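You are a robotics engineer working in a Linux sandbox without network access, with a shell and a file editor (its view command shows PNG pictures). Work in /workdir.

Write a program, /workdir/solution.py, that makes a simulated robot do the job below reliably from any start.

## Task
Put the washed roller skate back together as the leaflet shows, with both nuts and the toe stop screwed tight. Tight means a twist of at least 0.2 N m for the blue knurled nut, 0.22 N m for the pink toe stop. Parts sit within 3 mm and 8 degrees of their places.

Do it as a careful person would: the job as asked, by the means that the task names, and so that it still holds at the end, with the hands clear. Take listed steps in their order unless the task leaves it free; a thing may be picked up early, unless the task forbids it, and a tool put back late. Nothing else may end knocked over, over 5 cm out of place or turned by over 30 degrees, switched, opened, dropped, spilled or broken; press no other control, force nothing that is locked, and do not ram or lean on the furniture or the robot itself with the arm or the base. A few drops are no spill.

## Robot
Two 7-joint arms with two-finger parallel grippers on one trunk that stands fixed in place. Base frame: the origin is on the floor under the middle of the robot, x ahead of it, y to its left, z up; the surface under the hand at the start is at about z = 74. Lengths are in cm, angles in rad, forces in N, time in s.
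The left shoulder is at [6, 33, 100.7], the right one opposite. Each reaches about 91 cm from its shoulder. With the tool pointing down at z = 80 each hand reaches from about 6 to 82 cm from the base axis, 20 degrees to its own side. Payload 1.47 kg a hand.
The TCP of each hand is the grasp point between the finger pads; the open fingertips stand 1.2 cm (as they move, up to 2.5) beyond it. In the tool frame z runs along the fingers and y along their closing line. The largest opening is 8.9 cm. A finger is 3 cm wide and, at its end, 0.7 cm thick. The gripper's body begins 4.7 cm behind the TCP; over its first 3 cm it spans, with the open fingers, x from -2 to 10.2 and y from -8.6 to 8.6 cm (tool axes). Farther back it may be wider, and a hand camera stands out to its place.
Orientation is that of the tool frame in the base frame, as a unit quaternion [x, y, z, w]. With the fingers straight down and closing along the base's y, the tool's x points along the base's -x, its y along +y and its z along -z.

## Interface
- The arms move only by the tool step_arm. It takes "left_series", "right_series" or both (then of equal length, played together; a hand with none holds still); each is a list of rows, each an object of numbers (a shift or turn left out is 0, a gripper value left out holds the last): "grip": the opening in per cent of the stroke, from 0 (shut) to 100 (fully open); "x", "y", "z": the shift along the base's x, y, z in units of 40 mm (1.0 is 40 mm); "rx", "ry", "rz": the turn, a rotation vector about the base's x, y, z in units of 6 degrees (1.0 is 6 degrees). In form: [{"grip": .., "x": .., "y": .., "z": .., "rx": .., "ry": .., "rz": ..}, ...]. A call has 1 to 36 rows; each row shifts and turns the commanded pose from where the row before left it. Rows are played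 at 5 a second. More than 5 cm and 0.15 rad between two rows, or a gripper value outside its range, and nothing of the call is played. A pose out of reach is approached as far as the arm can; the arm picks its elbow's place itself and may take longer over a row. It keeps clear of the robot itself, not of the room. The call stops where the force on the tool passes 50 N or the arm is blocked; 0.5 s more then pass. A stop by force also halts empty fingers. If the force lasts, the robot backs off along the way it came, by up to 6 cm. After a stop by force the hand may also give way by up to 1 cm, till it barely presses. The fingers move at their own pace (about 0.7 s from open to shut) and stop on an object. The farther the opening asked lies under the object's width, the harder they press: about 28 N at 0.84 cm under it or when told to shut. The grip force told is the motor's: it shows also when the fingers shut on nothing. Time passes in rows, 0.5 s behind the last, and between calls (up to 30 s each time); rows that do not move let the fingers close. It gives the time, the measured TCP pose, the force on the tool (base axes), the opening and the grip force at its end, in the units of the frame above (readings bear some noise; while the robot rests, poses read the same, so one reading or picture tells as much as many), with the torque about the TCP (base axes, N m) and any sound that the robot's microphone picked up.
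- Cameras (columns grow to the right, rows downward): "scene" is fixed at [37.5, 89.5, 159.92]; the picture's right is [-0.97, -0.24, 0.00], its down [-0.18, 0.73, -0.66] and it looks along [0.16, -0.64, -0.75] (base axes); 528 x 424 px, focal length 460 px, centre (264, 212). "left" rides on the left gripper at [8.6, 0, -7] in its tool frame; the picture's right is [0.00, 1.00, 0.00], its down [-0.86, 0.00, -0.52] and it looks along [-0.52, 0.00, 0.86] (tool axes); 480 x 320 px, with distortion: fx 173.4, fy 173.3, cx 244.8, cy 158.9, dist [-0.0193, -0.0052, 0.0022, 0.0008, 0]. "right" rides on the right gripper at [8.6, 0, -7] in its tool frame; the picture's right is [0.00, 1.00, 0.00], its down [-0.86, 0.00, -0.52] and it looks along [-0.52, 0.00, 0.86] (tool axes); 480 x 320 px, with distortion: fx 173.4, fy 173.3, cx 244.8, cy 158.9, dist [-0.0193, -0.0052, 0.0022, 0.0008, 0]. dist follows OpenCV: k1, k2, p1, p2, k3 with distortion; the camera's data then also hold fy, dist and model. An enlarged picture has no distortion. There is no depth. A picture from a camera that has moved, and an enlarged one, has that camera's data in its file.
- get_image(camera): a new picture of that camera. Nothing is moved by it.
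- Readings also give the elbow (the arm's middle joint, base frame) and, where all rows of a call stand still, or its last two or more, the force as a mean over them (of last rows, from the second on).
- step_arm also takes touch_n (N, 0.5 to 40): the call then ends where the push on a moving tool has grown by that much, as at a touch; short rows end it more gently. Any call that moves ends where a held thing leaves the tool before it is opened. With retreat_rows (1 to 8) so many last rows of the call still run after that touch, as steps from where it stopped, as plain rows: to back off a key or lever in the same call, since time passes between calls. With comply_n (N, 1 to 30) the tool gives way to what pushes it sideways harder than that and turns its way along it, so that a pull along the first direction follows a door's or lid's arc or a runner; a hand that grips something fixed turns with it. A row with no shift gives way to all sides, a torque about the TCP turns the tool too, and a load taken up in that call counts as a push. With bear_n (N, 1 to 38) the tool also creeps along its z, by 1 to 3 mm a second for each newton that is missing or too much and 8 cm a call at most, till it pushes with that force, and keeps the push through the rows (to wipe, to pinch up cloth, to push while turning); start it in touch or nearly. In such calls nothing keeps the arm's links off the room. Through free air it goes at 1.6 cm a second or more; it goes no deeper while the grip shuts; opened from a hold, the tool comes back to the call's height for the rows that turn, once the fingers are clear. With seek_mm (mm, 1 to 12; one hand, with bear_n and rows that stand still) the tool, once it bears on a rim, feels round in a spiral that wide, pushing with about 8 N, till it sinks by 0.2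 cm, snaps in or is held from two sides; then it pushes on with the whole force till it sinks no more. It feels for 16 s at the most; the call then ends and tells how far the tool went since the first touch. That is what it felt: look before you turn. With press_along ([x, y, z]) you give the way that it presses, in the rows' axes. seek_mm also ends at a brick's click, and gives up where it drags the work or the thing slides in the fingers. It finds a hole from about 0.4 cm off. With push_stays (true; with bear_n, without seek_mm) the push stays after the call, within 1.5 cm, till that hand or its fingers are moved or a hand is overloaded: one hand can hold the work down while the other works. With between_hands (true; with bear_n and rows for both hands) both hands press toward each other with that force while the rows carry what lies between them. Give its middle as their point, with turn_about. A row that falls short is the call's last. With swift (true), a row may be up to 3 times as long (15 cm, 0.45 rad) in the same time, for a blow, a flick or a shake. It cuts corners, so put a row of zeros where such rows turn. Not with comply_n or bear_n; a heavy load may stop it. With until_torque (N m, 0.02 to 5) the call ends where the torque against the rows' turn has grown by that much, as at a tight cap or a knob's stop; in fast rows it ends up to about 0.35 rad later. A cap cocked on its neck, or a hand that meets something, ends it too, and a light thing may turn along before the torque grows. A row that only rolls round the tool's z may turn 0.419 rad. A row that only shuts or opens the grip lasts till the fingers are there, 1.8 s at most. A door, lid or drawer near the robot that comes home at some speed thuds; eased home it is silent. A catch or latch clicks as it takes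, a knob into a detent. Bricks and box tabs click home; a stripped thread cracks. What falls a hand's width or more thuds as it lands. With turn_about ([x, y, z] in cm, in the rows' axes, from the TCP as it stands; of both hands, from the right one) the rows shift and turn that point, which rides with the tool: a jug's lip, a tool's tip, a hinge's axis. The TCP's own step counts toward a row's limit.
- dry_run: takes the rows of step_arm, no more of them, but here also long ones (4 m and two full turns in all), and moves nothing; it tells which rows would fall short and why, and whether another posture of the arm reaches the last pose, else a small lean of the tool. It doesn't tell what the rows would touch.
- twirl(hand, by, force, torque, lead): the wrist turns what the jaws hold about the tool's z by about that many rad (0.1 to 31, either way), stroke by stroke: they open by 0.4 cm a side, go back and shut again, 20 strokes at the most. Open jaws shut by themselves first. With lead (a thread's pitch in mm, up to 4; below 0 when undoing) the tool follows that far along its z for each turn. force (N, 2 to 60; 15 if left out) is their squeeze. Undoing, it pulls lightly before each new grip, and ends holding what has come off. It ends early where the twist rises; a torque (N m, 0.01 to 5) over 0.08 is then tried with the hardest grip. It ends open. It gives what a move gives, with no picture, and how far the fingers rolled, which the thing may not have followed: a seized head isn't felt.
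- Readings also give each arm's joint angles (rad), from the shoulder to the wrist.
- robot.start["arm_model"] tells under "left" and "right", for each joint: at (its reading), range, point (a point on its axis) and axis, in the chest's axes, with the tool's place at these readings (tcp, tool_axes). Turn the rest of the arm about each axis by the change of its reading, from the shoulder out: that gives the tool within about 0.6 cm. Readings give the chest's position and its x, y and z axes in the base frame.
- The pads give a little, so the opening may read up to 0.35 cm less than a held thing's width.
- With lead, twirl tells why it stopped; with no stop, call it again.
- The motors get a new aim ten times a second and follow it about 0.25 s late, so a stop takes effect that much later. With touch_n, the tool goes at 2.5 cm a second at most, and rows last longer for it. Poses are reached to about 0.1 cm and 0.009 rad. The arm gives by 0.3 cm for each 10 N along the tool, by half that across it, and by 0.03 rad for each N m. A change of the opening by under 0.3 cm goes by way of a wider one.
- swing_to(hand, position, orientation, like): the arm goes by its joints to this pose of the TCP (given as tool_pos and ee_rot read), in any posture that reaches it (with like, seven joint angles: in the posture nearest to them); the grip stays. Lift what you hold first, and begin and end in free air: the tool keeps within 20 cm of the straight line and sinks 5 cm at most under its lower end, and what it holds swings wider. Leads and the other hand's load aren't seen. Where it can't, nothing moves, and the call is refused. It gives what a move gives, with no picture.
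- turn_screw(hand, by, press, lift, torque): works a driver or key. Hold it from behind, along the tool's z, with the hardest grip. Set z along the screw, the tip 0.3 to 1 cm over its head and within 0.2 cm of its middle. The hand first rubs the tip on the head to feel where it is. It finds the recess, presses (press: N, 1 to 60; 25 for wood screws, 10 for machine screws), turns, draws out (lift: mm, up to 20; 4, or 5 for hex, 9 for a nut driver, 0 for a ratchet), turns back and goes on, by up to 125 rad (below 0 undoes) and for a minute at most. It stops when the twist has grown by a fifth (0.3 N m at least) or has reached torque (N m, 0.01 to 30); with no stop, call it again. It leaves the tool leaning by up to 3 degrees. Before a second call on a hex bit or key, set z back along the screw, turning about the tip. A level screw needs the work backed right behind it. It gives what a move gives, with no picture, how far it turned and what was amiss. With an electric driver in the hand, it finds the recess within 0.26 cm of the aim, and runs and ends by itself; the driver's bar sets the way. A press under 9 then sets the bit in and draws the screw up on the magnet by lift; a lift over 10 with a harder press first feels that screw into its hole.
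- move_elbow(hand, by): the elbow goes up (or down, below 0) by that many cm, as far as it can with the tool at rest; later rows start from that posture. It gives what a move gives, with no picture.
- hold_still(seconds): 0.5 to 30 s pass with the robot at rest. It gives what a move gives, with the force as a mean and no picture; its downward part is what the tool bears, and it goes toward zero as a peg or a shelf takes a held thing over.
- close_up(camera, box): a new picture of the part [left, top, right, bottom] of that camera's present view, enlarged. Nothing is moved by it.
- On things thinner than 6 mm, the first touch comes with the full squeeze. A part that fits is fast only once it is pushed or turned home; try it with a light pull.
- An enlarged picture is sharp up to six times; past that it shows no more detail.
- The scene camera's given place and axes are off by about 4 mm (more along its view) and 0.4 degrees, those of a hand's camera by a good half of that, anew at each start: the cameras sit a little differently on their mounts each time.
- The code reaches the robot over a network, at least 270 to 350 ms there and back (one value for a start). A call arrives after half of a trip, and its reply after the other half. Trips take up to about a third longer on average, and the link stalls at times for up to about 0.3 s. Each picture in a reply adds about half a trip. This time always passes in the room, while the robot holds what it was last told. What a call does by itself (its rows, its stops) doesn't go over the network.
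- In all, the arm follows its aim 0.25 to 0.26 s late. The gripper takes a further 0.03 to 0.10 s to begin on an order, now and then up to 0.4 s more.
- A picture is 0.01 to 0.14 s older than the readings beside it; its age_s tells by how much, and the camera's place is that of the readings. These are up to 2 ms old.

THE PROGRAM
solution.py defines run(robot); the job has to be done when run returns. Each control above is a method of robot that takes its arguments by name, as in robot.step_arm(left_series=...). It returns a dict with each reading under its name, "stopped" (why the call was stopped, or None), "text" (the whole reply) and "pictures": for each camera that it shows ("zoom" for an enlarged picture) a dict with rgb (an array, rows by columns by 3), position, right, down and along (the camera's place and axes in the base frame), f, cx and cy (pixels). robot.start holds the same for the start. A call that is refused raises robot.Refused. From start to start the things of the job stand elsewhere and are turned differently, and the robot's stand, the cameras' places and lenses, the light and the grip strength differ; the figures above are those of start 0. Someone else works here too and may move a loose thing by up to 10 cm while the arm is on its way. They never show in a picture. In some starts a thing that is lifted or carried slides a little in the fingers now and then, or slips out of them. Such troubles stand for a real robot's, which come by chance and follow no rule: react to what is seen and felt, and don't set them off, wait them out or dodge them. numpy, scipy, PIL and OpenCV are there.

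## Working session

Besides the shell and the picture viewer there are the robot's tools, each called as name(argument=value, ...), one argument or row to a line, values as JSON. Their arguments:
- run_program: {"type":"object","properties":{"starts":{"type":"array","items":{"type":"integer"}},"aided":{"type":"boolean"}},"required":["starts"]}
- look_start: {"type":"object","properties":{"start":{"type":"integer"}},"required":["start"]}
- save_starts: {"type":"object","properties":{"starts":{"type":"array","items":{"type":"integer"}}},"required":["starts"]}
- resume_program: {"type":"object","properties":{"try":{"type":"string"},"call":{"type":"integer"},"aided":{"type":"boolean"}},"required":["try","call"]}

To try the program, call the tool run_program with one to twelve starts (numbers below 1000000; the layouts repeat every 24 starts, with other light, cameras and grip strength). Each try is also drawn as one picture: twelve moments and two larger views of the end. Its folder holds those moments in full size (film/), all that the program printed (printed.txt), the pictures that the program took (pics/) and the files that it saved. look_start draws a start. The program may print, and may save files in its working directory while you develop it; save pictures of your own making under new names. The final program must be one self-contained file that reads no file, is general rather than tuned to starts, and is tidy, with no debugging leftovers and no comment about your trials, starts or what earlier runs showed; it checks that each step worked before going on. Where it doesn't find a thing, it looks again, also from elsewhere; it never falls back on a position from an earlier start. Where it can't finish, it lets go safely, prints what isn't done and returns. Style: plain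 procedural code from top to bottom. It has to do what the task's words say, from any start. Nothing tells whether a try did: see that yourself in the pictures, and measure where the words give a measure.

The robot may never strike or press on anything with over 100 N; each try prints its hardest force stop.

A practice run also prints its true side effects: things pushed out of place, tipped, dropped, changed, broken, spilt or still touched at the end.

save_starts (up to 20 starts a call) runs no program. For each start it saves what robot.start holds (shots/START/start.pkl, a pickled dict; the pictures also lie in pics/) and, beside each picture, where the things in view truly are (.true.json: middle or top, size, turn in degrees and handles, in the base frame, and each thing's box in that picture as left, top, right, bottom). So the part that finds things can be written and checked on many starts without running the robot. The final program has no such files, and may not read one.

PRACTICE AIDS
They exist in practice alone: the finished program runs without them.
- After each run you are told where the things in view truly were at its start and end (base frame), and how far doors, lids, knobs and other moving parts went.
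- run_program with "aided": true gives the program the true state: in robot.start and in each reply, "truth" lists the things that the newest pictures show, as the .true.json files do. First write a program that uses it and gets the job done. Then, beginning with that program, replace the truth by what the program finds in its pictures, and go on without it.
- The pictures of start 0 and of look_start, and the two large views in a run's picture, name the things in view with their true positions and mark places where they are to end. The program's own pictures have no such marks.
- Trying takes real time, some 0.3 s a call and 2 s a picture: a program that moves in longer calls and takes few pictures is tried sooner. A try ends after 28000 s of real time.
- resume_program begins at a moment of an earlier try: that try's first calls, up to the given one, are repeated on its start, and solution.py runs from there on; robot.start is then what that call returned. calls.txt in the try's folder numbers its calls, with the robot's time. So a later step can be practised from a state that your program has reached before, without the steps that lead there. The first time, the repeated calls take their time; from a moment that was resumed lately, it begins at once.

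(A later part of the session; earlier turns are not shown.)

```bash
cd /workdir && cat src/30_vision.py src/40_survey.py
```

```text
# ---------------------------------------------------------------- pictures

def picture(hand, box):
    """An enlarged picture from a hand's camera, with the tool's pose that it tells."""
    data = call("close_up", camera=hand, box=[int(round(v)) for v in box])["pictures"]["zoom"]
    told = shift(*data["position"])
    told[:3, :3] = np.stack([data["right"], data["down"], data["along"]], 1)
    tool = told @ inv(CAMERA_MOUNT)
    tool[:3, :3] = spin(rotvec_of(tool))[:3, :3]
    world.bias[hand] = tool[:3, 3] - read_tool(hand)[:3, 3]
    rgb = cv2.GaussianBlur(data["rgb"] * world.tint[hand], (0, 0), 0.8)
    return SimpleNamespace(rgb=rgb, f=data["f"], middle=np.array([data["cx"], data["cy"]]) - 0.5,
                           hand=hand, tool=tool, pose=tool @ world.mount[hand],
                           width=width_of(hand))


def look(hand, point, radius):
    """A close-up that shows this much round a point."""
    lens = world.lens[hand]
    size = np.array(lens["rgb"].shape[1::-1], float)
    local = place(inv(tool_of(hand) @ world.mount[hand]), point)
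    depth = max(local[2], 1.0)
    half = np.clip(radius * lens["f"] * norm(local) / depth ** 2, size[1] / 12, size[1] / 2)
    half = half * size / size[1]
    middle = np.clip([lens["cx"], lens["cy"]] + lens["f"] * local[:2] / depth, half, size - half)
    return picture(hand, np.r_[middle - half, middle + half])


def look_round(hand):
    """The camera's whole view, as four enlarged pictures."""
    return [picture(hand, (left, top, left + 249, top + 166))
            for top in (0, 85) for left in (0, 231)]


def project(view, points):
    local = (points - view.pose[:3, 3]) @ view.pose[:3, :3]
    return view.middle + view.f * local[..., :2] / np.maximum(local[..., 2:], 0.1)


def on_level(view, pixel, z):
    """Where the ray through a pixel meets this height."""
    ray = view.pose[:3, :3] @ np.r_[(pixel - view.middle) / view.f, 1]
    return view.pose[:3, 3] + ray * (z - view.pose[2, 3]) / min(ray[2], -1e-3)


def in_frame(view, pixels, margin=1):
    size = np.array(view.rgb.shape[1::-1])
    return ((pixels >= margin) & (pixels <= size - 1 - margin)).all(-1)


def behind_gripper(view, pixels):
    across, down = np.moveaxis((pixels - view.middle) / view.f, -1, 0)
    finger = (abs(across) > view.width / 29 - 0.02) & (abs(across) < view.width / 18 + 0.3)
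    return (down > 0.5) | ((down > 0.04) & finger)


def sample(image, pixels):
    pixels = pixels.astype(np.float32)
    return cv2.remap(image, pixels[..., 0], pixels[..., 1], cv2.INTER_LINEAR,
                     borderMode=cv2.BORDER_REPLICATE)


# ---------------------------------------------------------------- fitting shapes to edges

def piece_outline(piece, eye):
    """Points and tangents of a round piece's edges as seen from eye, all in its own frame."""
    ring = circle(int(20 + 22 * piece.radius))
    profile = piece.profile
    points = profile[:, None, :1] * ring + profile[:, None, 1:] * EZ
    run = np.diff(profile, axis=0)
    normals = run[:, None, 1:] * ring - run[:, None, :1] * EZ
    facing = np.pad(((eye - points[:-1]) * normals).sum(2) > 0, ((1, 1), (0, 0)))
    seen = np.where(piece.sharp[:, None], facing[:-1] | facing[1:], facing[:-1] != facing[1:])
    seen &= profile[:, :1] > 0
    found = [points[seen]]
    tangents = [np.broadcast_to(ring[:, [1, 0, 2]] * [-1, 1, 0], points.shape)[seen]]
    for (radius, z), (wider, higher) in zip(profile, run):
        if higher < 0.25:
            continue
        cosine = (radius + wider / higher * (eye[2] - z)) / (np.hypot(*eye[:2]) + 1e-9)
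        for side in (-1, 1) if abs(cosine) < 1 else ():
            angle = heading(eye) + side * np.arccos(cosine)
            out = np.array([np.cos(angle), np.sin(angle), 0])
            along = wider * out + higher * EZ
            count = 1 + int(higher * np.hypot(*unit(eye)[:2]) / 0.2)
            found.append(radius * out + z * EZ + np.outer((np.arange(count) + 0.5) / count, along))
            tangents.append(np.tile(unit(along), (count, 1)))
    return np.vstack(found), np.vstack(tangents)


def hidden_by(piece, points, eye):
    """Which points the piece's cylinder hides from eye, all in its own frame."""
    rays = unit(eye - points)
    ends = (np.array([[piece.low + 0.04], [piece.high - 0.04]]) - points[:, 2]) / (rays[:, 2] + 1e-9)
    enter, leave = np.maximum(ends.min(0), 0), ends.max(0)
    nearest = -(points[:, :2] * rays[:, :2]).sum(1) / ((rays[:, :2] ** 2).sum(1) + 1e-9)
    closest = points[:, :2] + np.clip(nearest, enter, leave)[:, None] * rays[:, :2]
    return (leave > enter) & (norm(closest, axis=1) < piece.radius - 0.04)


def outline(kind, pose, view):
    """Points and tangents of the shape's visible edges, in the shape's frame."""
    eye = place(inv(pose), view.pose[:3, 3])
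    found, tangents = [], []
    for piece in SHAPES[kind]:
        points, along = piece_outline(piece, place(piece.back, eye))
        points, along = place(piece.pose, points), along @ piece.pose[:3, :3].T
        seen = np.ones(len(points), bool)
        for other in SHAPES[kind]:
            if other is not piece:
                seen &= ~hidden_by(other, place(other.back, points), place(other.back, eye))
        found.append(points[seen])
        tangents.append(along[seen])
    return np.vstack(found), np.vstack(tangents)


def drawn(kind, pose, view):
    """The outline's points with their pixels and their normals in the picture."""
    points, tangents = outline(kind, pose, view)
    pixels = project(view, place(pose, points))
    along = unit(project(view, place(pose, points + 0.01 * tangents)) - pixels)
    return points, pixels, along[:, ::-1] * [1, -1]


def nearest_edges(view, pixels, normals, reach):
    """How far along each normal the picture has an edge, and how clear it is (0 to 1)."""
    steps = np.arange(-reach - 1.5, reach + 1.51, 0.5)
    strip = pixels[:, None] + steps[:, None] * normals[:, None]
    aside = normals[:, None, ::-1] * [1, -1]
    one, other = sample(view.rgb, strip + aside), sample(view.rgb, strip - aside)
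    colours = (one + other) / 2
    slope = norm(colours[:, 4:] - colours[:, :-4], axis=2) / 2
    askew = norm(one - other, axis=2)[:, 3:-3] / 2
    before, peak, after = slope[:, :-2], slope[:, 1:-1], slope[:, 2:]
    contrast = np.maximum(peak - 1.5 * askew, 0) / (1.2 + 0.022 * colours[:, 3:-3].mean(2))
    merit = (peak > before) * (peak >= after) * np.sqrt(contrast)
    best = (merit * np.exp(-(steps[3:-3] / reach) ** 2)).argmax(1)
    at = np.arange(len(best)), best
    fine = 0.25 * (before[at] - after[at]) / (before[at] - 2 * peak[at] + after[at] - 1e-6)
    clear = np.clip(merit[at] ** 2 - 0.2, 0, 1) * in_frame(view, pixels, 3)
    return steps[3:-3][best] + np.clip(fine, -0.25, 0.25), clear


def support(kind, pose, views):
    """The share of the shape's outline that lies on edges of the pictures."""
    hits = []
    for view in views:
        _, pixels, normals = drawn(kind, pose, view)
        slack = 0.7 + 0.02 * view.f / norm(view.pose[:3, 3] - pose[:3, 3])
        off, clear = nearest_edges(view, pixels, normals, 2 * slack)
        hits.append((clear * np.exp(-0.5 * (off / slack) ** 2))[in_frame(view, pixels, 3)])
    hits = np.concatenate(hits)
    return hits.sum() / max(len(hits), 50 * len(views))


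def adjust(kind, scene, count, reaches):
    """Draws an outline onto the edges; scene(values) gives the pose and views for count values."""
    values = np.zeros(count)
    for reach in reaches:
        pose, views = scene(values)
        matches = []
        for view in views:
            points, pixels, normals = drawn(kind, pose, view)
            off, clear = nearest_edges(view, pixels, normals, reach)
            matches.append((points, normals, (pixels * normals).sum(1) + off, clear))

        def misses(trial):
            pose, views = scene(trial)
            return np.concatenate([(project(view, place(pose, points)) * normals).sum(1) - goal
                                   for view, (points, normals, goal, _) in zip(views, matches)])

        miss = misses(values)
        rates = np.stack([(misses(values + 1e-3 * e) - miss) / 1e-3 for e in np.eye(count)], 1)
        clear = np.concatenate([match[3] for match in matches])
        step = np.zeros(count)
        for spread in (reach, reach / 2, reach / 4, reach / 4):
            weighted = rates.T * clear / (1 + ((miss + rates @ step) / spread) ** 2)
            step = -np.linalg.solve(weighted @ rates + 30 * np.eye(count), weighted @ miss)
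        values += step
    return values


def refine(kind, pose, views, freedoms, reach=5.0):
    """The nearby pose that suits the edges best; freedoms has a row for each way it may move."""
    values = adjust(kind, lambda v: (nudged(pose, v @ freedoms), views), len(freedoms),
                    np.geomspace(max(reach, 2.5), 2.5, 4))
    return nudged(pose, values @ freedoms)


def edge_maps(view, blur):
    """For eight directions, a blurred map of the edges that run across each."""
    gx, gy = (cv2.Sobel(view.rgb, cv2.CV_32F, *order) / 8 for order in ((1, 0), (0, 1)))
    xx, xy, yy = (gx * gx).sum(2), (gx * gy).sum(2), (gy * gy).sum(2)
    slopes = [np.sqrt(abs(c * c * xx + 2 * c * s * xy + s * s * yy))
              for c, s, _ in circle(16)[:8].astype(np.float32)]
    scale = 1 / (2.4 + 0.044 * view.rgb.mean(2))
    maps = [np.clip((slopes[k] - 1.5 * slopes[k - 4]) * scale - 0.1, 0, 1) for k in range(8)]
    maps = np.array([cv2.GaussianBlur(m, (0, 0), blur) for m in maps])
    maps[:, [0, -1]] = maps[:, :, [0, -1]] = 0
    return maps


def slide(kind, poses, view, span):
    """Slides each pose across the view, by up to span, onto the edges; the best come first."""
    scale = view.f / place(inv(view.pose), poses[0][:3, 3])[2]
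    pace = max(1.5, scale * max(0.05, span / 12))
    maps = edge_maps(view, 0.6 * pace)
    reach = np.arange(-np.ceil(span * scale / pace), np.ceil(span * scale / pace) + 1) * pace
    moves = np.stack(np.meshgrid(reach, reach), -1).reshape(-1, 2)
    ranked = []
    for pose in poses:
        _, pixels, normals = drawn(kind, pose, view)
        way = np.round(heading(normals) * 8 / np.pi).astype(int) % 8
        at = np.clip(pixels + moves[:, None] + 0.5, 0, np.array(maps.shape[:0:-1]) - 1).astype(int)
        merit = maps[way, at[..., 1], at[..., 0]].mean(1)
        moved = pose.copy()
        moved[:3, 3] = on_level(view, project(view, pose[:3, 3]) + moves[merit.argmax()], pose[2, 3])
        ranked.append((merit.max(), moved))
    return [pose for _, pose in sorted(ranked, key=lambda entry: -entry[0])]
# ---------------------------------------------------------------- the table from above

MAP_STEP = 0.2
MAP = np.stack(np.meshgrid(np.arange(14, 114, MAP_STEP), np.arange(-90, 90, MAP_STEP)), -1)
WOOD = np.array([170.0, 138.0, 97.0], np.float32)
LEAFLET_SIZE, LEAFLET_LEAN = (42.0, 30.0), 0.48


def colour_masks(rgb):
    """Sorts the pixels of a white-balanced picture by colour."""
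    hue, rich, bright = cv2.split(cv2.cvtColor(rgb, cv2.COLOR_RGB2HSV))
    hue = np.where(hue > 300, hue - 360, hue)

    def hues(low, high):
        return (hue >= low) & (hue < high)

    barrel = hues(44, 58) & (rich > 0.57) & (bright > 120)
    return {"wood": hues(28.5, 48) & (rich > 0.25) & (rich < 0.58) & (bright > 60),
            "board": hues(12, 28.5) & (rich > 0.3) & (rich < 0.66) & (bright > 40),
            "pale": (rich < 0.24) & (bright > 85),
            "stop": hues(-28, -6) & (rich > 0.35) & (bright > 70),
            "cone": hues(-6, 9) & (rich > 0.45) & (bright > 70),
            "truck": hues(11, 25) & (rich > 0.58) & (rich + bright / 500 > 0.93),
            "barrel": barrel,
            "washer": hues(30, 62) & (rich > 0.58) & (bright > 60) & ~barrel,
            "nut": hues(195, 290) & (rich > 0.3) & (bright > 25),
            "cup": (bright > 0) & (bright < 68) & (bright * rich < 15)}


def plan_view(views, z):
    """The pictures of one station laid flat at this height; black where they show nothing."""
    points = np.dstack([MAP, np.full(MAP.shape[:2], z)])
    flat = np.zeros(points.shape, np.float32)
    for view in views:
        pixels = project(view, points)
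        seen = in_frame(view, pixels) & ~behind_gripper(view, pixels)
        flat[seen] = sample(view.rgb, pixels)[seen]
    return flat


def largest_patch(mask, gap):
    """The largest patch of a map, once thin bridges are cut and narrow gaps are filled."""
    mask = cv2.morphologyEx(mask.astype(np.uint8), cv2.MORPH_OPEN, np.ones((3, 3)))
    mask = cv2.morphologyEx(mask, cv2.MORPH_CLOSE, np.ones((gap, gap)))
    _, labels, stats, _ = cv2.connectedComponentsWithStats(mask)
    stats[0, cv2.CC_STAT_AREA] = 0
    return (labels == stats[:, cv2.CC_STAT_AREA].argmax()) & (mask > 0)


def best_rectangle(inner, outer, size, z):
    """Pose and merit (0 to 1) of the rectangle best lined with inner and bordered by outer."""
    def band(image, low, high):
        boxes = [[int((side + grow) / MAP_STEP) | 1 for side in size] for grow in (low, high)]
        small, large = (cv2.boxFilter(image, -1, box, normalize=False) for box in boxes)
        return (large - small) / float(np.prod(boxes[1]) - np.prod(boxes[0]))

    def at_angle(angle):
        warp = cv2.getRotationMatrix2D((inner.shape[1] / 2, inner.shape[0] / 2), angle, 1)
        warp[0, 2] += (inner.shape[0] - inner.shape[1]) / 2
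        lining, border = (cv2.warpAffine(np.float32(image), warp, (len(inner),) * 2)
                          for image in (inner, outer))
        _, merit, _, cell = cv2.minMaxLoc(band(lining, -5, 0) * band(border, 0, 4))
        x, y = MAP[0, 0] + MAP_STEP * cv2.invertAffineTransform(warp) @ [*cell, 1]
        return merit, angle, shift(x, y, z) @ spin(np.radians(angle) * EZ)

    rough = max(at_angle(angle)[:2] for angle in range(0, 180, 5))[1]
    finer = [at_angle(rough + quarter + change)
             for quarter in (0, 90) for change in np.arange(-3, 3.1, 0.5)]
    merit, _, pose = max(finer, key=lambda entry: entry[0])
    return pose, merit


def shares(stations, z):
    """For each colour, a map of the share of stations that see it at this height."""
    flats = [plan_view(views, z) for views in stations]
    count = np.maximum(1, np.sum([flat.any(2) for flat in flats], 0))
    masks = [colour_masks(flat) for flat in flats]
    return {key: np.sum([mask[key] for mask in masks], 0) / count for key in masks[0]}


def inside(item, points, margin=0.0):
    """Which points lie over a block, or within margin of it."""
    local = (points[..., :2] - item.pose[:2, 3]) @ item.pose[:2, :2]
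    return (abs(local) < item.half[:2] + margin).all(-1)


def find_leaflet(bare):
    """The leaflet as a slanted block, from where its lower edge ends the bare table."""
    patch = largest_patch((bare < 0.3) & inside(world.table, MAP, -3)
                          & (MAP[..., 0] > world.skate[0, 3] + 12), 1)
    rows = np.flatnonzero(patch.any(1))
    front = MAP[rows, patch[rows].argmax(1)]
    best, foot = 60, None
    for back in circle(720)[np.arange(-90, 91), :2] if len(front) else ():
        depth = front @ back
        votes = np.exp(-((depth - depth[:, None]) / 0.3) ** 2).sum(1)
        if votes.max() > best:
            best, edge = votes.max(), front[abs(depth - depth[votes.argmax()]) < 1.2]
            foot = shift(*(edge[0] + edge[-1]) / 2, TABLE_Z) @ spin(heading(back) * EZ)
            foot = foot @ shift(depth[votes.argmax()] - foot[:2, 3] @ back)
    if foot is None:
        return None
    return block(foot @ spin(LEAFLET_LEAN * EY) @ shift(1.9, 0, LEAFLET_SIZE[1] / 2),
                 (2, LEAFLET_SIZE[0] / 2 + 0.3, LEAFLET_SIZE[1] / 2))


def find_furniture(stations):
    """Finds the table, the skate (roughly), the two boards and the leaflet; says if it did."""
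    low, high = shares(stations, (TABLE_Z + BOARD_Z) / 2), shares(stations, SEAT_Z - 1.4)
    world.table = block(best_rectangle(low["wood"], 1 - low["wood"], (128, 81), TABLE_Z)[0],
                        (64, 40.5, 0))
    world.skate, merit = best_rectangle(high["pale"] ** 2 * inside(world.table, MAP, -18),
                                        high["wood"] + high["board"], (26, 8.5), SEAT_Z)
    level = shares(stations, BOARD_Z)
    dark, merits, world.boards = level["board"], [merit], []
    for size in ((24.8, 23), (20, 17)):
        pose, merit = best_rectangle(dark, level["wood"], size, BOARD_Z - 0.5)
        world.boards.append(block(pose, (size[0] / 2, size[1] / 2, 0.5)))
        dark = dark * ~inside(world.boards[-1], MAP, 1)
        merits.append(merit)
    world.leaflet = find_leaflet(low["wood"] + low["board"])
    return min(merits) > 0.15 and world.leaflet is not None


def camera_pose(point, distance, yaw, slant=0.0):
    """The tool's pose that points its camera at a point; at no slant the camera looks down."""
    return (shift(*point) @ spin(yaw * EZ) @ spin(slant * EY) @ shift(z=distance)
            @ spin(-0.5437 * EY) @ FINGERS_DOWN @ shift(*-CAMERA_MOUNT[:3, 3]))


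def park(hand):
    side = -mirror(hand)
    goal = shift(27, 55 * side, 112) @ spin(0.8 * side * EZ) @ FINGERS_DOWN
    if norm(tool_of(hand)[:3, 3] - goal[:3, 3]) > 3:
        travel(hand, goal)


def other(hand):
    return HANDS[hand == "left"]


def balance_colours(hand):
    """Takes the camera's colour cast from the table's wood."""
    flat = plan_view([picture(hand, (0, 0, 480, 320))], TABLE_Z)
    wood = flat.any(2) & (abs(MAP - [55, 0]) < [25, 45]).all(2)
    world.tint[hand] = world.tint[hand] * WOOD / np.median(flat[wood], 0)


def tour(spots):
    """Takes the whole view from above each spot, with the camera of the nearer hand."""
    stations = []
    for x, y in spots:
        hand = HANDS[int(y < 0)]
        park(other(hand))
        travel(hand, camera_pose((x, y, TABLE_Z), 46, 0), 0)
        if (world.tint[hand] == 1).all():
            balance_colours(hand)
        stations.append(look_round(hand))
    return stations


def fit_skate(views, skate, mount):
    """The skate's pose and the camera's place on the hand that suit these views best."""
    def varied(values):
        moved = mount @ shift(*values[:3]) @ spin(values[3:6] / 10)
        return nudged(skate, np.r_[values[6:8], 0, 0, 0, values[8] / 10]), moved

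    def scene(values):
        pose, moved = varied(values)
        for view in views:
            view.pose = view.tool @ moved
        return pose, views

    values = adjust("skate", scene, 9, [24, 18, 14, 10, 8, 6, 4, 3, 3])
    scene(values)
    return varied(values)


def calibrate(hand):
    """Looks at the skate from all round, to learn its pose and where the camera truly sits."""
    park(other(hand))
    towards = unit(world.skate[:3, 3] - shoulder(hand))
    middle = world.skate[:3, 3] - 4 * towards * [1, 1, 0]
    travel(hand, camera_pose(middle, 26, heading(towards)), STROKE)
    view = look(hand, world.skate[:3, 3], 13)
    guesses = [world.skate @ spin((half + change) * EZ) @ shift(-1.5)
               for half in (0, np.pi) for change in np.linspace(-0.18, 0.18, 19)]
    level = np.eye(6)[[0, 1, 5]] * [[1], [1], [0.1]]
    skate = max((refine("skate", pose, [view], level) for pose in slide("skate", guesses, view, 2.5)[:4]),
                key=lambda pose: support("skate", pose, [view]))
    views = []
    for yaw, x, y in ((-2.1, -4, 0), (-0.7, 11, 0), (0.7, -3, 0), (2.1, 9, 0), (0, 3, -5)):
        point = place(skate, [x, 0, 12]) + y * towards
        tool = shift(*point) @ spin((heading(towards) + yaw) * EZ) @ FINGERS_DOWN
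        travel(hand, overhead(hand, tool, 0))
        views += [look(hand, place(skate, [x, 0, 1.5]), 4.5) for x in (-6.5, 6.5, 11)]
    skate, mount = fit_skate(views + [view], skate, world.mount[hand])
    if support("skate", skate, views) < 0.2:
        return False
    world.skate = world.skate_for[hand] = skate
    world.mount[hand] = mount
    return True
```

```bash
cd /workdir && cat src/50_parts.py src/60_plan.py
```

```text
# ---------------------------------------------------------------- what is in the way

def blocks_of(kind, pose, margin=0.0):
    found = [block(pose @ piece.pose @ shift(z=(piece.low + piece.high) / 2),
                   margin + np.array([piece.radius, piece.radius, (piece.high - piece.low) / 2]), True)
             for piece in SHAPES[kind]]
    if kind == "truck":
        found.append(block(pose @ shift(0.7, 0, -0.8), margin + np.array([1.7, 2.6, 1.3])))
    return found


def skate_blocks():
    """The skate on its stand, with what has been put on it."""
    boxes = [((2.0, 0, -1.2), (12.2, 2.0, 0.3)), ((-1.5, 0, -7.6), (5.5, 3.5, 6.4)),
             ((-11, 0, -11), (1.0, 0.8, 3.0)), ((0, 0, -14.5), (10.05, 5.05, 0.5))]
    drums = [((-7, 0, -6.7), (3.7, 3.7, 5.5)), ((6.7, 0, -4.7), (4.8, 4.8, 3.5)),
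             ((10.3, 0, -4.2), (3.7, 3.7, 3.0))]
    drums += [((x, y, -13.8), (0.65, 0.65, 0.2)) for x in (-8.7, 8.7) for y in (-3.65, 3.65)]
    found = blocks_of("skate", world.skate)[:5]
    drums += [((x, 0, -0.5), (1.3, 1.3, 0.45)) for x in (KINGPIN_X, -KINGPIN_X, STUD_X)]
    found += [block(world.skate @ shift(*middle), half) for middle, half in boxes]
    found += [block(world.skate @ shift(*middle), half, True) for middle, half in drums]
    return found + [item for part in world.mounted for item in blocks_of(part.kind, part.pose)]


def furniture():
    if not world.skate_for:
        return [block(shift(62, 0, 84), (18, 60, 10))]
    board, rest = world.boards
    found = skate_blocks() + [world.leaflet]
    found += [block(item.pose, item.half + [0.2, 0.2, 0]) for item in world.boards]
    found += [block(board.pose @ shift(x, y, 0.8), (0.5, 0.5, 0.35), True)
              for x in (-9.3, -3.1, 3.1, 9.3) for y in (-7.6, 0, 7.6)]
    return found + [block(rest.pose @ shift(x, 0, 1.6), (1.3, 1.3, 1.1), True) for x in (-2.5, 2.5)]


def obstacles(but=None):
    found = furniture()
    for part in world.parts + world.mounted:
        if part is not but and (part.exact or part.weight > 0.2):
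            found += blocks_of(part.kind, part.pose, 0 if part.exact else 0.5)
    return found


def in_sight(eyes, point, blocks):
    """By how much the line from each eye to a point passes the blocks."""
    rays = unit(eyes - point)
    return gaps(point + np.arange(3.0, 30)[:, None] * rays[:, None], 0, blocks)


def viewpoints(hand, point, count=2):
    """Tool poses above the skate's height that show a point well, each from another side."""
    ahead = heading(point - shoulder(hand))
    spots = np.vstack([circle(16) * radius for radius in (4, 9, 14, 20, 27, 35)]) + point
    tools = np.array([camera_pose((x, y, SEAT_Z + 22), 0, ahead) for x, y, _ in spots])
    cameras = tools @ CAMERA_MOUNT
    joints, reached = solve_arm(hand, tools)
    tall = furniture()
    local = place(inv(cameras), point[None])[:, 0]
    merit = np.minimum(in_sight(cameras[:, :3, 3], point, tall), 2.0) - 0.06 * norm(local, axis=1)
    merit -= 5 * (local[:, 1] > 0.4 * local[:, 2]) + 5 * (local[:, 1] < -0.8 * local[:, 2])
    merit -= 5 * ((local[:, 1] > -0.02 * local[:, 2]) & (abs(local[:, 0]) > 0.2 * local[:, 2]))
    merit[~reached | (hand_gaps(tools, hand_balls(STROKE), tall) < 2)] = -np.inf
    rays, chosen = unit(cameras[:, :3, 3] - point), []
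    for _ in range(count):
        if merit.max() > -6:
            chosen.append(tools[merit.argmax()])
            merit = merit - 6 * np.maximum(0, 0.6 - norm(rays - rays[merit.argmax()], axis=1))
    return chosen


def nearer_hand(point):
    return min(HANDS, key=lambda hand: norm(point - shoulder(hand)))


# ---------------------------------------------------------------- finding the parts

SMALL_PARTS = ("stop", "cone", "nut", "barrel", "washer", "cup")
ALL_WAYS = np.diag([1, 1, 1, 0.5, 0.5, 0.5])


def radius_of(kind):
    return SHAPES[kind][0].radius


def half_height(kind):
    return SHAPES[kind][0].high


def corners(item, margin=0.0):
    rim = circle(12) if item.round else np.array([[1, 1, 0], [1, -1, 0], [-1, -1, 0], [-1, 1, 0]])
    return place(item.pose, np.vstack([rim + EZ, rim - EZ]) * (item.half + margin))


def open_ground(views, z):
    """The plan view of a station, less what the skate and the leaflet cover."""
    flat, eye = plan_view(views, z), views[0].pose[:3, 3]
    for item in skate_blocks() + [world.leaflet]:
        rays = corners(item, 0.15) - eye
        shadow = eye + rays * (z - eye[2]) / np.minimum(rays[:, 2:], -1)
        cells = np.int32(np.round((shadow[:, :2] - MAP[0, 0]) / MAP_STEP))
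        cv2.fillConvexPoly(flat, cv2.convexHull(cells), (0, 0, 0))
    return flat * inside(world.table, MAP, -1.5)[..., None]


def wheel_pairs(orange):
    """Poses of trucks that would explain a map of orange."""
    found, orange = [], np.float32(orange[::2, ::2])
    grid = 2 * (MAP[:45, :45] - MAP[22, 22])
    for _ in range(2):
        best = 0.3, None
        for yaw in np.arange(0, np.pi, np.pi / 24):
            x, y = np.moveaxis(abs(grid @ spin(yaw * EZ)[:2, :2]), -1, 0)
            wheels = (x < 2.5) & (abs(y - WHEEL_Y) < 1.5)
            between = (x < 2.5) & (y < 2)
            kernel = np.float32(wheels / wheels.sum() - 0.5 * between / between.sum())
            one = kernel * (grid @ spin(yaw * EZ)[:2, 1] > 0)
            merit = 2 * np.minimum(cv2.filter2D(orange, -1, one), cv2.filter2D(orange, -1, kernel - one))
            _, top, _, (column, line_) = cv2.minMaxLoc(cv2.GaussianBlur(merit, (0, 0), 1))
            if top > best[0]:
                best = top, shift(*MAP[2 * line_, 2 * column], TABLE_Z + 3.5) @ spin(yaw * EZ)
        if best[1] is not None:
            found.append(best[1])
            orange = orange * ~inside(block(best[1], (3.2, 7.3, 0)), MAP[::2, ::2])
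    return found


def patches(views):
    """What has the colour and about the size of a small part, with a weight for how likely it is."""
    flat = open_ground(views, BOARD_Z + 0.3)
    masks, found = colour_masks(flat), []
    clutter = flat.any(2) & ~masks["wood"] & ~masks["board"]
    for kind in SMALL_PARTS:
        mask = cv2.medianBlur(np.uint8(masks[kind]), 3)
        _, labels, stats, _ = cv2.connectedComponentsWithStats(mask)
        for label, (_, _, wide, high, area) in enumerate(stats):
            share = area * MAP_STEP ** 2 / (np.pi * radius_of(kind) ** 2)
            if share < 0.25 or max(wide, high) * MAP_STEP > 2 * radius_of(kind) + 3.5:
                continue
            patch = np.uint8(labels == label)
            rim = cv2.dilate(patch, np.ones((7, 7))) > cv2.dilate(patch, np.ones((3, 3)))
            pose = shift(*MAP[patch > 0].mean(0), BOARD_Z + 0.3)
            steep = unit(views[0].pose[:3, 3] - pose[:3, 3])[2]
            alone = 1 - clutter[rim].mean() * (kind == "cup")
            found.append(SimpleNamespace(kind=kind, pose=pose, exact=False,
                                         weight=(min(share, 1.0) * steep * alone ** 2) ** 2))
    return found


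def sightings(stations):
    """The rough places of all that may be a part."""
    found, orange, seen = [], 0.0, 0.0
    for views in stations:
        found += patches(views)
        flat = open_ground(views, TABLE_Z + 3.5)
        steep = flat.any(2) / (400 + ((MAP - views[0].pose[:2, 3]) ** 2).sum(2)) ** 2
        orange, seen = orange + steep * colour_masks(flat)["truck"], seen + steep
    merged = [SimpleNamespace(kind="truck", pose=pose, exact=False, weight=1.0)
              for pose in wheel_pairs(orange / (seen + 1e-12))]
    hangers = [block(truck.pose, (3.2, 7.5, 0)) for truck in merged]
    for part in sorted(found, key=lambda part: (part.kind == "cup", -part.weight)):
        if part.kind == "cup" and any(inside(hanger, part.pose[:3, 3]) for hanger in hangers):
            part.weight /= 5
        same = [known for known in merged if alike(known, part, 2.3)]
        if same:
            same[0].weight += part.weight
        elif all(apart(known.pose, part.pose) > radius_of(known.kind) + 0.4 for known in merged):
            merged.append(part)
    return [part for part in merged if part.weight > 0.08]


def apart(one, another):
    return norm(one[:2, 3] - another[:2, 3])


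def alike(one, another, distance):
    kinds = {one.kind, another.kind}
    return (len(kinds) == 1 or kinds == {"washer", "barrel"}) and apart(one.pose, another.pose) < distance


def blob_middle(kind, point, views):
    """Where the rays through the middles of a part's colour patches meet."""
    matrix, vector = 0.001 * np.eye(3), 0.001 * point
    for view in views:
        masks = colour_masks(view.rgb)
        mask = masks["washer"] | masks["barrel"] if kind in ("washer", "barrel") else masks[kind]
        mask = cv2.morphologyEx(np.uint8(mask), cv2.MORPH_OPEN, np.ones((5, 5)))
        scale = view.f / place(inv(view.pose), point)[2]
        shapes = [cv2.moments(cv2.convexHull(edge))
                   for edge in cv2.findContours(mask, cv2.RETR_EXTERNAL, cv2.CHAIN_APPROX_SIMPLE)[0]]
        middles = [np.array([m["m10"], m["m01"]]) / m["m00"] for m in shapes
                   if 0.5 < m["m00"] / (np.pi * (scale * radius_of(kind)) ** 2) < 4]
        middles = [m for m in middles if norm(m - project(view, point)) < 2.5 * scale]
        if middles:
            middle = min(middles, key=lambda m: norm(m - project(view, point)))
            ray = unit(on_level(view, middle, TABLE_Z) - view.pose[:3, 3])
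            across = np.eye(3) - np.outer(ray, ray)
            matrix, vector = matrix + across, vector + across @ view.pose[:3, 3]
    return np.linalg.solve(matrix, vector)


def best_fit(kind, guesses, views, freedoms, reach):
    """Refines each guess; gives the best pose and its support. reach is in cm."""
    scale = np.mean([view.f / norm(view.pose[:3, 3] - guesses[0][:3, 3]) for view in views])
    poses = [refine(kind, guess, views, freedoms, reach * scale) for guess in guesses]
    poses = sorted(poses, key=lambda pose: -support(kind, pose, views))[:3]
    poses = [refine(kind, pose, views, freedoms, reach * scale / 2) for pose in poses]
    return max(((pose, support(kind, pose, views)) for pose in poses), key=lambda entry: entry[1])


def lowest_point(kind, pose):
    points = np.vstack([place(pose @ piece.pose, radius * circle(36) + z * EZ)
                        for piece in SHAPES[kind] for radius, z in piece.profile])
    return points[points[:, 2].argmin()]


def grounded(kind, pose, view):
    """The pose moved along the line of sight till the part rests on what is under it."""
    low, levels = lowest_point(kind, pose), [PEG_Z] if kind == "washer" else []
    raised = world.boards + [block(world.skate, (10, 5, 0))]
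    under = low if abs(pose[2, 2]) < 0.99 else pose[:3, 3]
    levels += [BOARD_Z] * any(inside(item, under, 0.7) for item in raised)
    levels += [TABLE_Z] * (not any(inside(item, under, -0.7) for item in raised))
    change = min((level - low[2] for level in levels), key=abs)
    if abs(change) > 0.6:
        return pose
    middle = on_level(view, project(view, pose[:3, 3]), pose[2, 3] + change)
    return shift(*middle - pose[:3, 3]) @ pose


def locate(kind, rough, views):
    """The pose of a part that lies anyhow near a rough place, and its support."""
    if kind == "truck":
        axle, _ = best_fit("wheels", [nudged(rough, np.r_[0, 0, z, roll * rough[:3, 0]])
                                      for z in (-0.4, 0.6) for roll in (-0.2, 0, 0.2)],
                           views, ALL_WAYS, 1.0)
        return best_fit(kind, [axle @ spin(pitch * EY) @ spin(half * EZ) for half in (0, np.pi)
                               for pitch in np.arange(14) * np.pi / 7], views, ALL_WAYS, 0.5)
    middle = shift(*blob_middle(kind, rough[:3, 3], views))
    axes = [EZ, -EZ] + [np.sin(tilt) * way + np.cos(tilt) * EZ for tilt, count in
                        ((0.6, 6), (1.1, 9), (1.6, 12), (2.1, 9), (2.6, 5)) for way in circle(count)]
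    pose, _ = best_fit(kind, [middle @ tipped(axis) for axis in axes], views, ALL_WAYS, 0.35)
    pose, merit = best_fit(kind, [pose, pose @ spin(np.pi * EX)], views, ALL_WAYS, 0.2)
    if kind in ("washer", "barrel") and pose[2, 2] < 0:
        pose = pose @ spin(np.pi * EX)
    fits = [(merit - (abs(pose[2, 2]) > 0.985), merit, pose)]
    stands = [shift(*on_level(views[0], project(views[0], pose[:3, 3]), z + half_height(kind)))
              for z in (TABLE_Z, BOARD_Z, PEG_Z)] + [shift(*pose[:3, 3])]
    for up, bonus in ((EZ, 0.05), (-EZ, 0.02))[:1 if kind in ("washer", "barrel") else 2]:
        pose, merit = best_fit(kind, [stand @ tipped(up) for stand in stands], views, ALL_WAYS[:3], 0.2)
        fits.append((merit + bonus, merit, pose))
    _, merit, pose = max(fits, key=lambda fit: fit[0])
    return grounded(kind, pose, views[0]), merit


def colour_share(kind, pose, views):
    """How much of what lies within a small part's outline has the part's colour."""
    hits = []
    for view in views:
        area = np.zeros(view.rgb.shape[:2], np.uint8)
        cv2.fillConvexPoly(area, cv2.convexHull(np.int32(drawn(kind, pose, view)[1])), 1)
        hits.append((colour_masks(view.rgb)[kind] * area).sum() / max(1, area.sum()))
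    return np.mean(hits)


def identify(part, views):
    """Settles what a sighting is and just how it lies; says if it is a part at all."""
    fits = []
    for kind in ("washer", "barrel") if part.kind in ("washer", "barrel") else (part.kind,):
        pose, merit = locate(kind, part.pose, views)
        if merit > 0.45 and apart(pose, part.pose) < 3.5 and pose[2, 3] > TABLE_Z:
            fits.append((merit + 0.3 * colour_share(kind, pose, views), kind, pose))
    if fits:
        _, part.kind, part.pose = max(fits, key=lambda fit: fit[0])
        part.exact = True
    return bool(fits)


def forget(part):
    world.parts = [known for known in world.parts if known is not part]


def size_of(kind):
    return 9.0 if kind == "truck" else radius_of(kind) + 1.8


def inspect(point):
    """Looks closely, from two sides, at all the parts round a point."""
    hand = nearer_hand(point)
    park(other(hand))
    spot, near, views = shift(*point), [], {}
    for tool in viewpoints(hand, point):
        travel(hand, tool, STROKE)
        if not near:
            near = [part for part in world.parts if apart(part.pose, spot) < 5 + size_of(part.kind)]
            for new in sightings([[look(hand, point, 16)]]):
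                if not any(alike(known, new, size_of(new.kind) / 2) for known in world.parts):
                    world.parts.append(new)
                    near.append(new)
        for part in near:
            views.setdefault(id(part), []).append(look(hand, part.pose[:3, 3], size_of(part.kind)))
    for part in near:
        eyes = np.array([view.pose[:3, 3] for view in views[id(part)]])
        clear = all(in_frame(view, project(view, part.pose[:3, 3]), 40)
                    and not behind_gripper(view, project(view, part.pose[:3, 3]))
                    for view in views[id(part)])
        clear = clear and in_sight(eyes, part.pose[:3, 3], furniture()).min() > 0.7
        if (clear or apart(part.pose, spot) < 0.1) and not identify(part, views[id(part)]):
            forget(part)
        elif any(known is not part and known.exact and alike(known, part, 1.0) for known in world.parts):
            forget(part)
# ---------------------------------------------------------------- planning grips

# Where a part is gripped, in its own frame, and how far the fingertips may go past that point.
HOLDS = {"washer": (0.0, (0.25, 0.1)), "barrel": (0.0, (0.35, 0.0)), "cone": (0.0, (0.3, 0.0)),
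         "cup": (0.55, (0.4, 0.15)), "nut": (0.45, (0.4, 0.15)), "stop": (0.9, (1.0, 0.4))}
THREADED = ("nut", "stop")
HOVER = 3.5
UPSIDE_DOWN = 2.1
TURNS = np.array([spin(k * np.pi / 12 * EZ) for k in range(24)])


def thickness(kind):
    return 2.92 if kind == "truck" else 2 * radius_of(kind)


def grips(kind):
    """The ways to hold a part: its pose in the tool frame, the tool's lean on it, and a merit."""
    tip, found = fingertip(thickness(kind)), []
    for lean in np.radians(np.arange(-60, 61, 10)):
        if kind == "truck":
            for wheel in (-WHEEL_Y, WHEEL_Y):
                for half in (0, np.pi):
                    tool = (shift(y=wheel) @ spin(half * EZ) @ spin(lean * EY) @ FINGERS_DOWN
                            @ shift(z=-tip - 0.85))
                    found.append((inv(tool), lean, 0.3 * half - 0.6 * abs(lean)))
            continue
        height, bites = HOLDS[kind]
        for bite in bites:
            for aside in (-0.9, -0.45, 0, 0.45, 0.9):
                tool = shift(z=height) @ spin(lean * EY) @ FINGERS_DOWN @ shift(aside, 0, bite - tip)
                found.append((inv(tool), lean, 2 * (bite - bites[0]) - abs(lean) - 0.3 * abs(aside)))
    return [np.array(column) for column in zip(*found)]


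def rate_tools(hand, tools, kind, spare, blocks, lift, back=0.0):
    """A merit for each tool pose by the room round it; -inf where it is blocked or out of reach.

    The fingers open by spare. The hand comes down by lift and then along its fingers by back.
    """
    balls = np.vstack([hand_balls(thickness(kind) + spare), hand_balls(thickness(kind) + 0.3)[12:]])
    merit = np.zeros(len(tools))
    wrists = tools[:, :3, 3] - 24.7 * tools[:, :3, 2]
    alive = np.flatnonzero((norm(wrists - shoulder(hand), axis=1) < 73) & (tools[:, 2, 2] < -0.5))
    near = [item for item in blocks if len(tools) and
            norm(tools[:, :3, 3] - item.pose[:3, 3], axis=1).min() < 2 * norm(item.half) + 14]
    alive = alive[hand_gaps(tools[alive], balls, near) > 0.06]
    body = balls[balls[:, 3] > 1]
    alive = alive[hand_gaps(tools[alive], body, near) > 0.4]
    merit[alive] += 2 * np.minimum(hand_gaps(shift(z=0.6) @ tools[alive], balls, near), 0.6)
    merit[alive] += 0.4 * np.minimum(hand_gaps(tools[alive], body, near), 2.0)
    for up, out in [(0, back / 2), (0, back)] + [(z, back) for z in (2, 4, 7, 10, 14)]:
        alive = alive[hand_gaps(shift(z=up) @ tools[alive] @ shift(z=-out), balls, near) > 0.06]
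    if len(alive):
        joints, reached = solve_arm(hand, tools[alive], rounds=14)
        reached &= solve_arm(hand, shift(z=lift) @ tools[alive] @ shift(z=-back), joints, 5)[1]
        room = gaps(*arm_balls(hand, joints), blocks)
        merit[alive] += 0.3 * np.minimum(room, 2.5) - 0.05 * abs(joints[:, 6])
        merit[alive] -= np.maximum(0, abs(joints[:, 6]) - 2.4) + 2 * np.maximum(0, 0.9 - joints[:, 3])
        alive = alive[reached & (room > 0.5)]
    return np.where(np.isin(np.arange(len(tools)), alive), merit, -np.inf)


def same_poses(kind, pose):
    """The poses that make no difference to a part."""
    return pose[None] if kind == "truck" else pose @ TURNS


def best_tools(hand, kind, poses, held, *room):
    """For each grip, the best tool pose and its merit over several poses of the part."""
    tools = poses @ inv(held)[:, None]
    merit = rate_tools(hand, tools.reshape(-1, 4, 4), kind, *room).reshape(tools.shape[:2])
    best = np.arange(len(held)), merit.argmax(1)
    return tools[best], merit[best]


def rise_for(kind, goal):
    """How far above its place a part is when it first meets its pin or socket."""
    if kind == "cup":
        return SEAT_Z + half_height(kind) - goal[2, 3]
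    top = STUD_TOP if abs(place(inv(world.skate), goal[:3, 3])[0] - STUD_X) < 1 else KINGPIN_TOP
    return SEAT_Z + top - goal[2, 3] + (0.6 - RING_TOP[2] if kind == "truck" else half_height(kind))


def free_spots(part, goals):
    """Roomy places on the table from which a hand that reaches a goal can take the part."""
    spots = np.array([[x, y, TABLE_Z + 4] for x in range(32, 70, 2) for y in range(-44, 45, 2)], float)
    spots = spots[inside(world.table, spots, -9)]
    room = np.full(len(spots), 4 + 1.3 * size_of(part.kind))
    for item in obstacles(part):
        hull = cv2.convexHull(np.float32(corners(item)[:, :2]))
        margin = 4.0 if corners(item)[:, 2].max() > TABLE_Z + 9 else 0.0
        room = np.minimum(room, [-cv2.pointPolygonTest(hull, (x, y), True) - margin for x, y, _ in spots])
    takers = {nearer_hand(goal[:3, 3]) for goal in goals}
    strain = {hand: np.maximum(0, abs(norm((spots - shoulder(hand))[:, :2], axis=1) - 52) - 8)
              for hand in HANDS}
    merit = room - 0.4 * (np.min([strain[hand] for hand in takers], 0) + strain[nearer_hand(part.pose[:3, 3])])
    merit -= 0.01 * norm(spots - part.pose[:3, 3], axis=1)
    chosen = []
    for _ in range(3):
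        chosen.append(spots[merit.argmax(), :2])
        merit[norm(spots[:, :2] - chosen[-1], axis=1) < 8] -= 3
    return chosen


def resting(kind, turn, spot):
    """The pose in which a part that is turned like this touches the table at a spot."""
    return shift(*spot, TABLE_Z - lowest_point(kind, turn)[2]) @ turn


def rest_options(part, spots):
    """Ways to set a part down, each with its poses and a merit: the nearer upright the better."""
    kind = part.kind
    if kind == "truck":
        return [(np.array([shift(*spot) @ turn @ resting(kind, spin(-0.34 * EY), (0, 0))
                           for turn in TURNS for spot in spots]), 0.0)]
    tilts = {"cup": [0], "nut": [0, 0.2], "stop": [0, 0.2]}.get(kind, [0, 0.3, 0.6])
    tilts = [(tilt, -2.5 * tilt) for tilt in tilts]
    on_side = {"cone": 1.75, "stop": 1.52}.get(kind, 1.57)
    if tilt_of(part.pose) > UPSIDE_DOWN:
        tilts = [(np.pi - on_side, 0.0), (0, -9.0)]
    elif tilt_of(part.pose) > 0.8:
        tilts.append((on_side, -9.0))
    return [(np.vstack([shift(*spots[0], drop) @ TURNS @ resting(kind, spin(side * tilt * EY), (0, 0))
                        for side in (1, -1)[:1 + (tilt > 0)]]), merit - 3 * drop)
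            for tilt, merit in tilts for drop in (0, 0.4)]


def plan_move(part, goals):
    """How to take a part: to its place if that can be done in one go, else to a better rest."""
    kind, blocks = part.kind, obstacles(part)
    held, leans, merits = grips(kind)
    poses = [part.pose]
    if kind != "truck" and tilt_of(part.pose) > UPSIDE_DOWN:
        poses = [part.pose @ spin(np.pi * EX)]
    elif kind in ("washer", "barrel") and tilt_of(part.pose) > 1.2:
        poses.append(part.pose @ spin(np.pi * EX))
    if kind != "truck":
        poses = [shift(*pose[:3, 3]) @ tipped(pose[:3, 2]) @ spin(heading(pose[:3, 2]) * EZ) for pose in poses]
    poses = np.vstack([same_poses(kind, pose) for pose in poses])
    ways = []
    for hand in HANDS:
        for spare, back, cost in ((1.3, HOVER, 0.0), (0.7, HOVER, 1.0), (0.7, 9.0, 1.3)):
            tools, merit = best_tools(hand, kind, poses, held, spare, blocks, 1.0, back)
            for k in np.flatnonzero(np.isfinite(merit)):
                ways.append(SimpleNamespace(hand=hand, tool=tools[k], held=held[k], lean=leans[k],
                                            spare=spare, back=back, goal=None,
                                            merit=merit[k] + merits[k] - cost))
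            if (merit + merits).max() > 2.2:
                break
    plans = []

    def weigh(hand, chosen, ends, goal, bonus, lift):
        chosen = [way for way in chosen if way.hand == hand]
        if chosen:
            tools, merit = best_tools(hand, kind, ends, np.array([way.held for way in chosen]),
                                      0.7, blocks, lift)
            plans.extend(SimpleNamespace(**{**vars(way), "goal": goal, "end": tool,
                                            "merit": way.merit + extra + bonus})
                         for way, tool, extra in zip(chosen, tools, merit) if np.isfinite(extra))

    straight = [way for way in ways if tilt_of(part.pose) < UPSIDE_DOWN and abs(way.lean) < 0.6]
    if kind in THREADED:
        straight = [way for way in straight if abs(way.lean) + abs(way.held[0, 3]) < 0.01]
    for hand in HANDS:
        for goal in goals:
            end = world.skate_for[hand] @ goal
            weigh(hand, straight, same_poses(kind, end), goal, 0.0, rise_for(kind, end) + 1.0)
    if not plans:
        for ends, bonus in rest_options(part, free_spots(part, [world.skate @ goal for goal in goals])):
            for hand in HANDS:
                weigh(hand, ways, ends, None, bonus, 3.0)
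    return max(plans, key=lambda plan: plan.merit, default=None)
```

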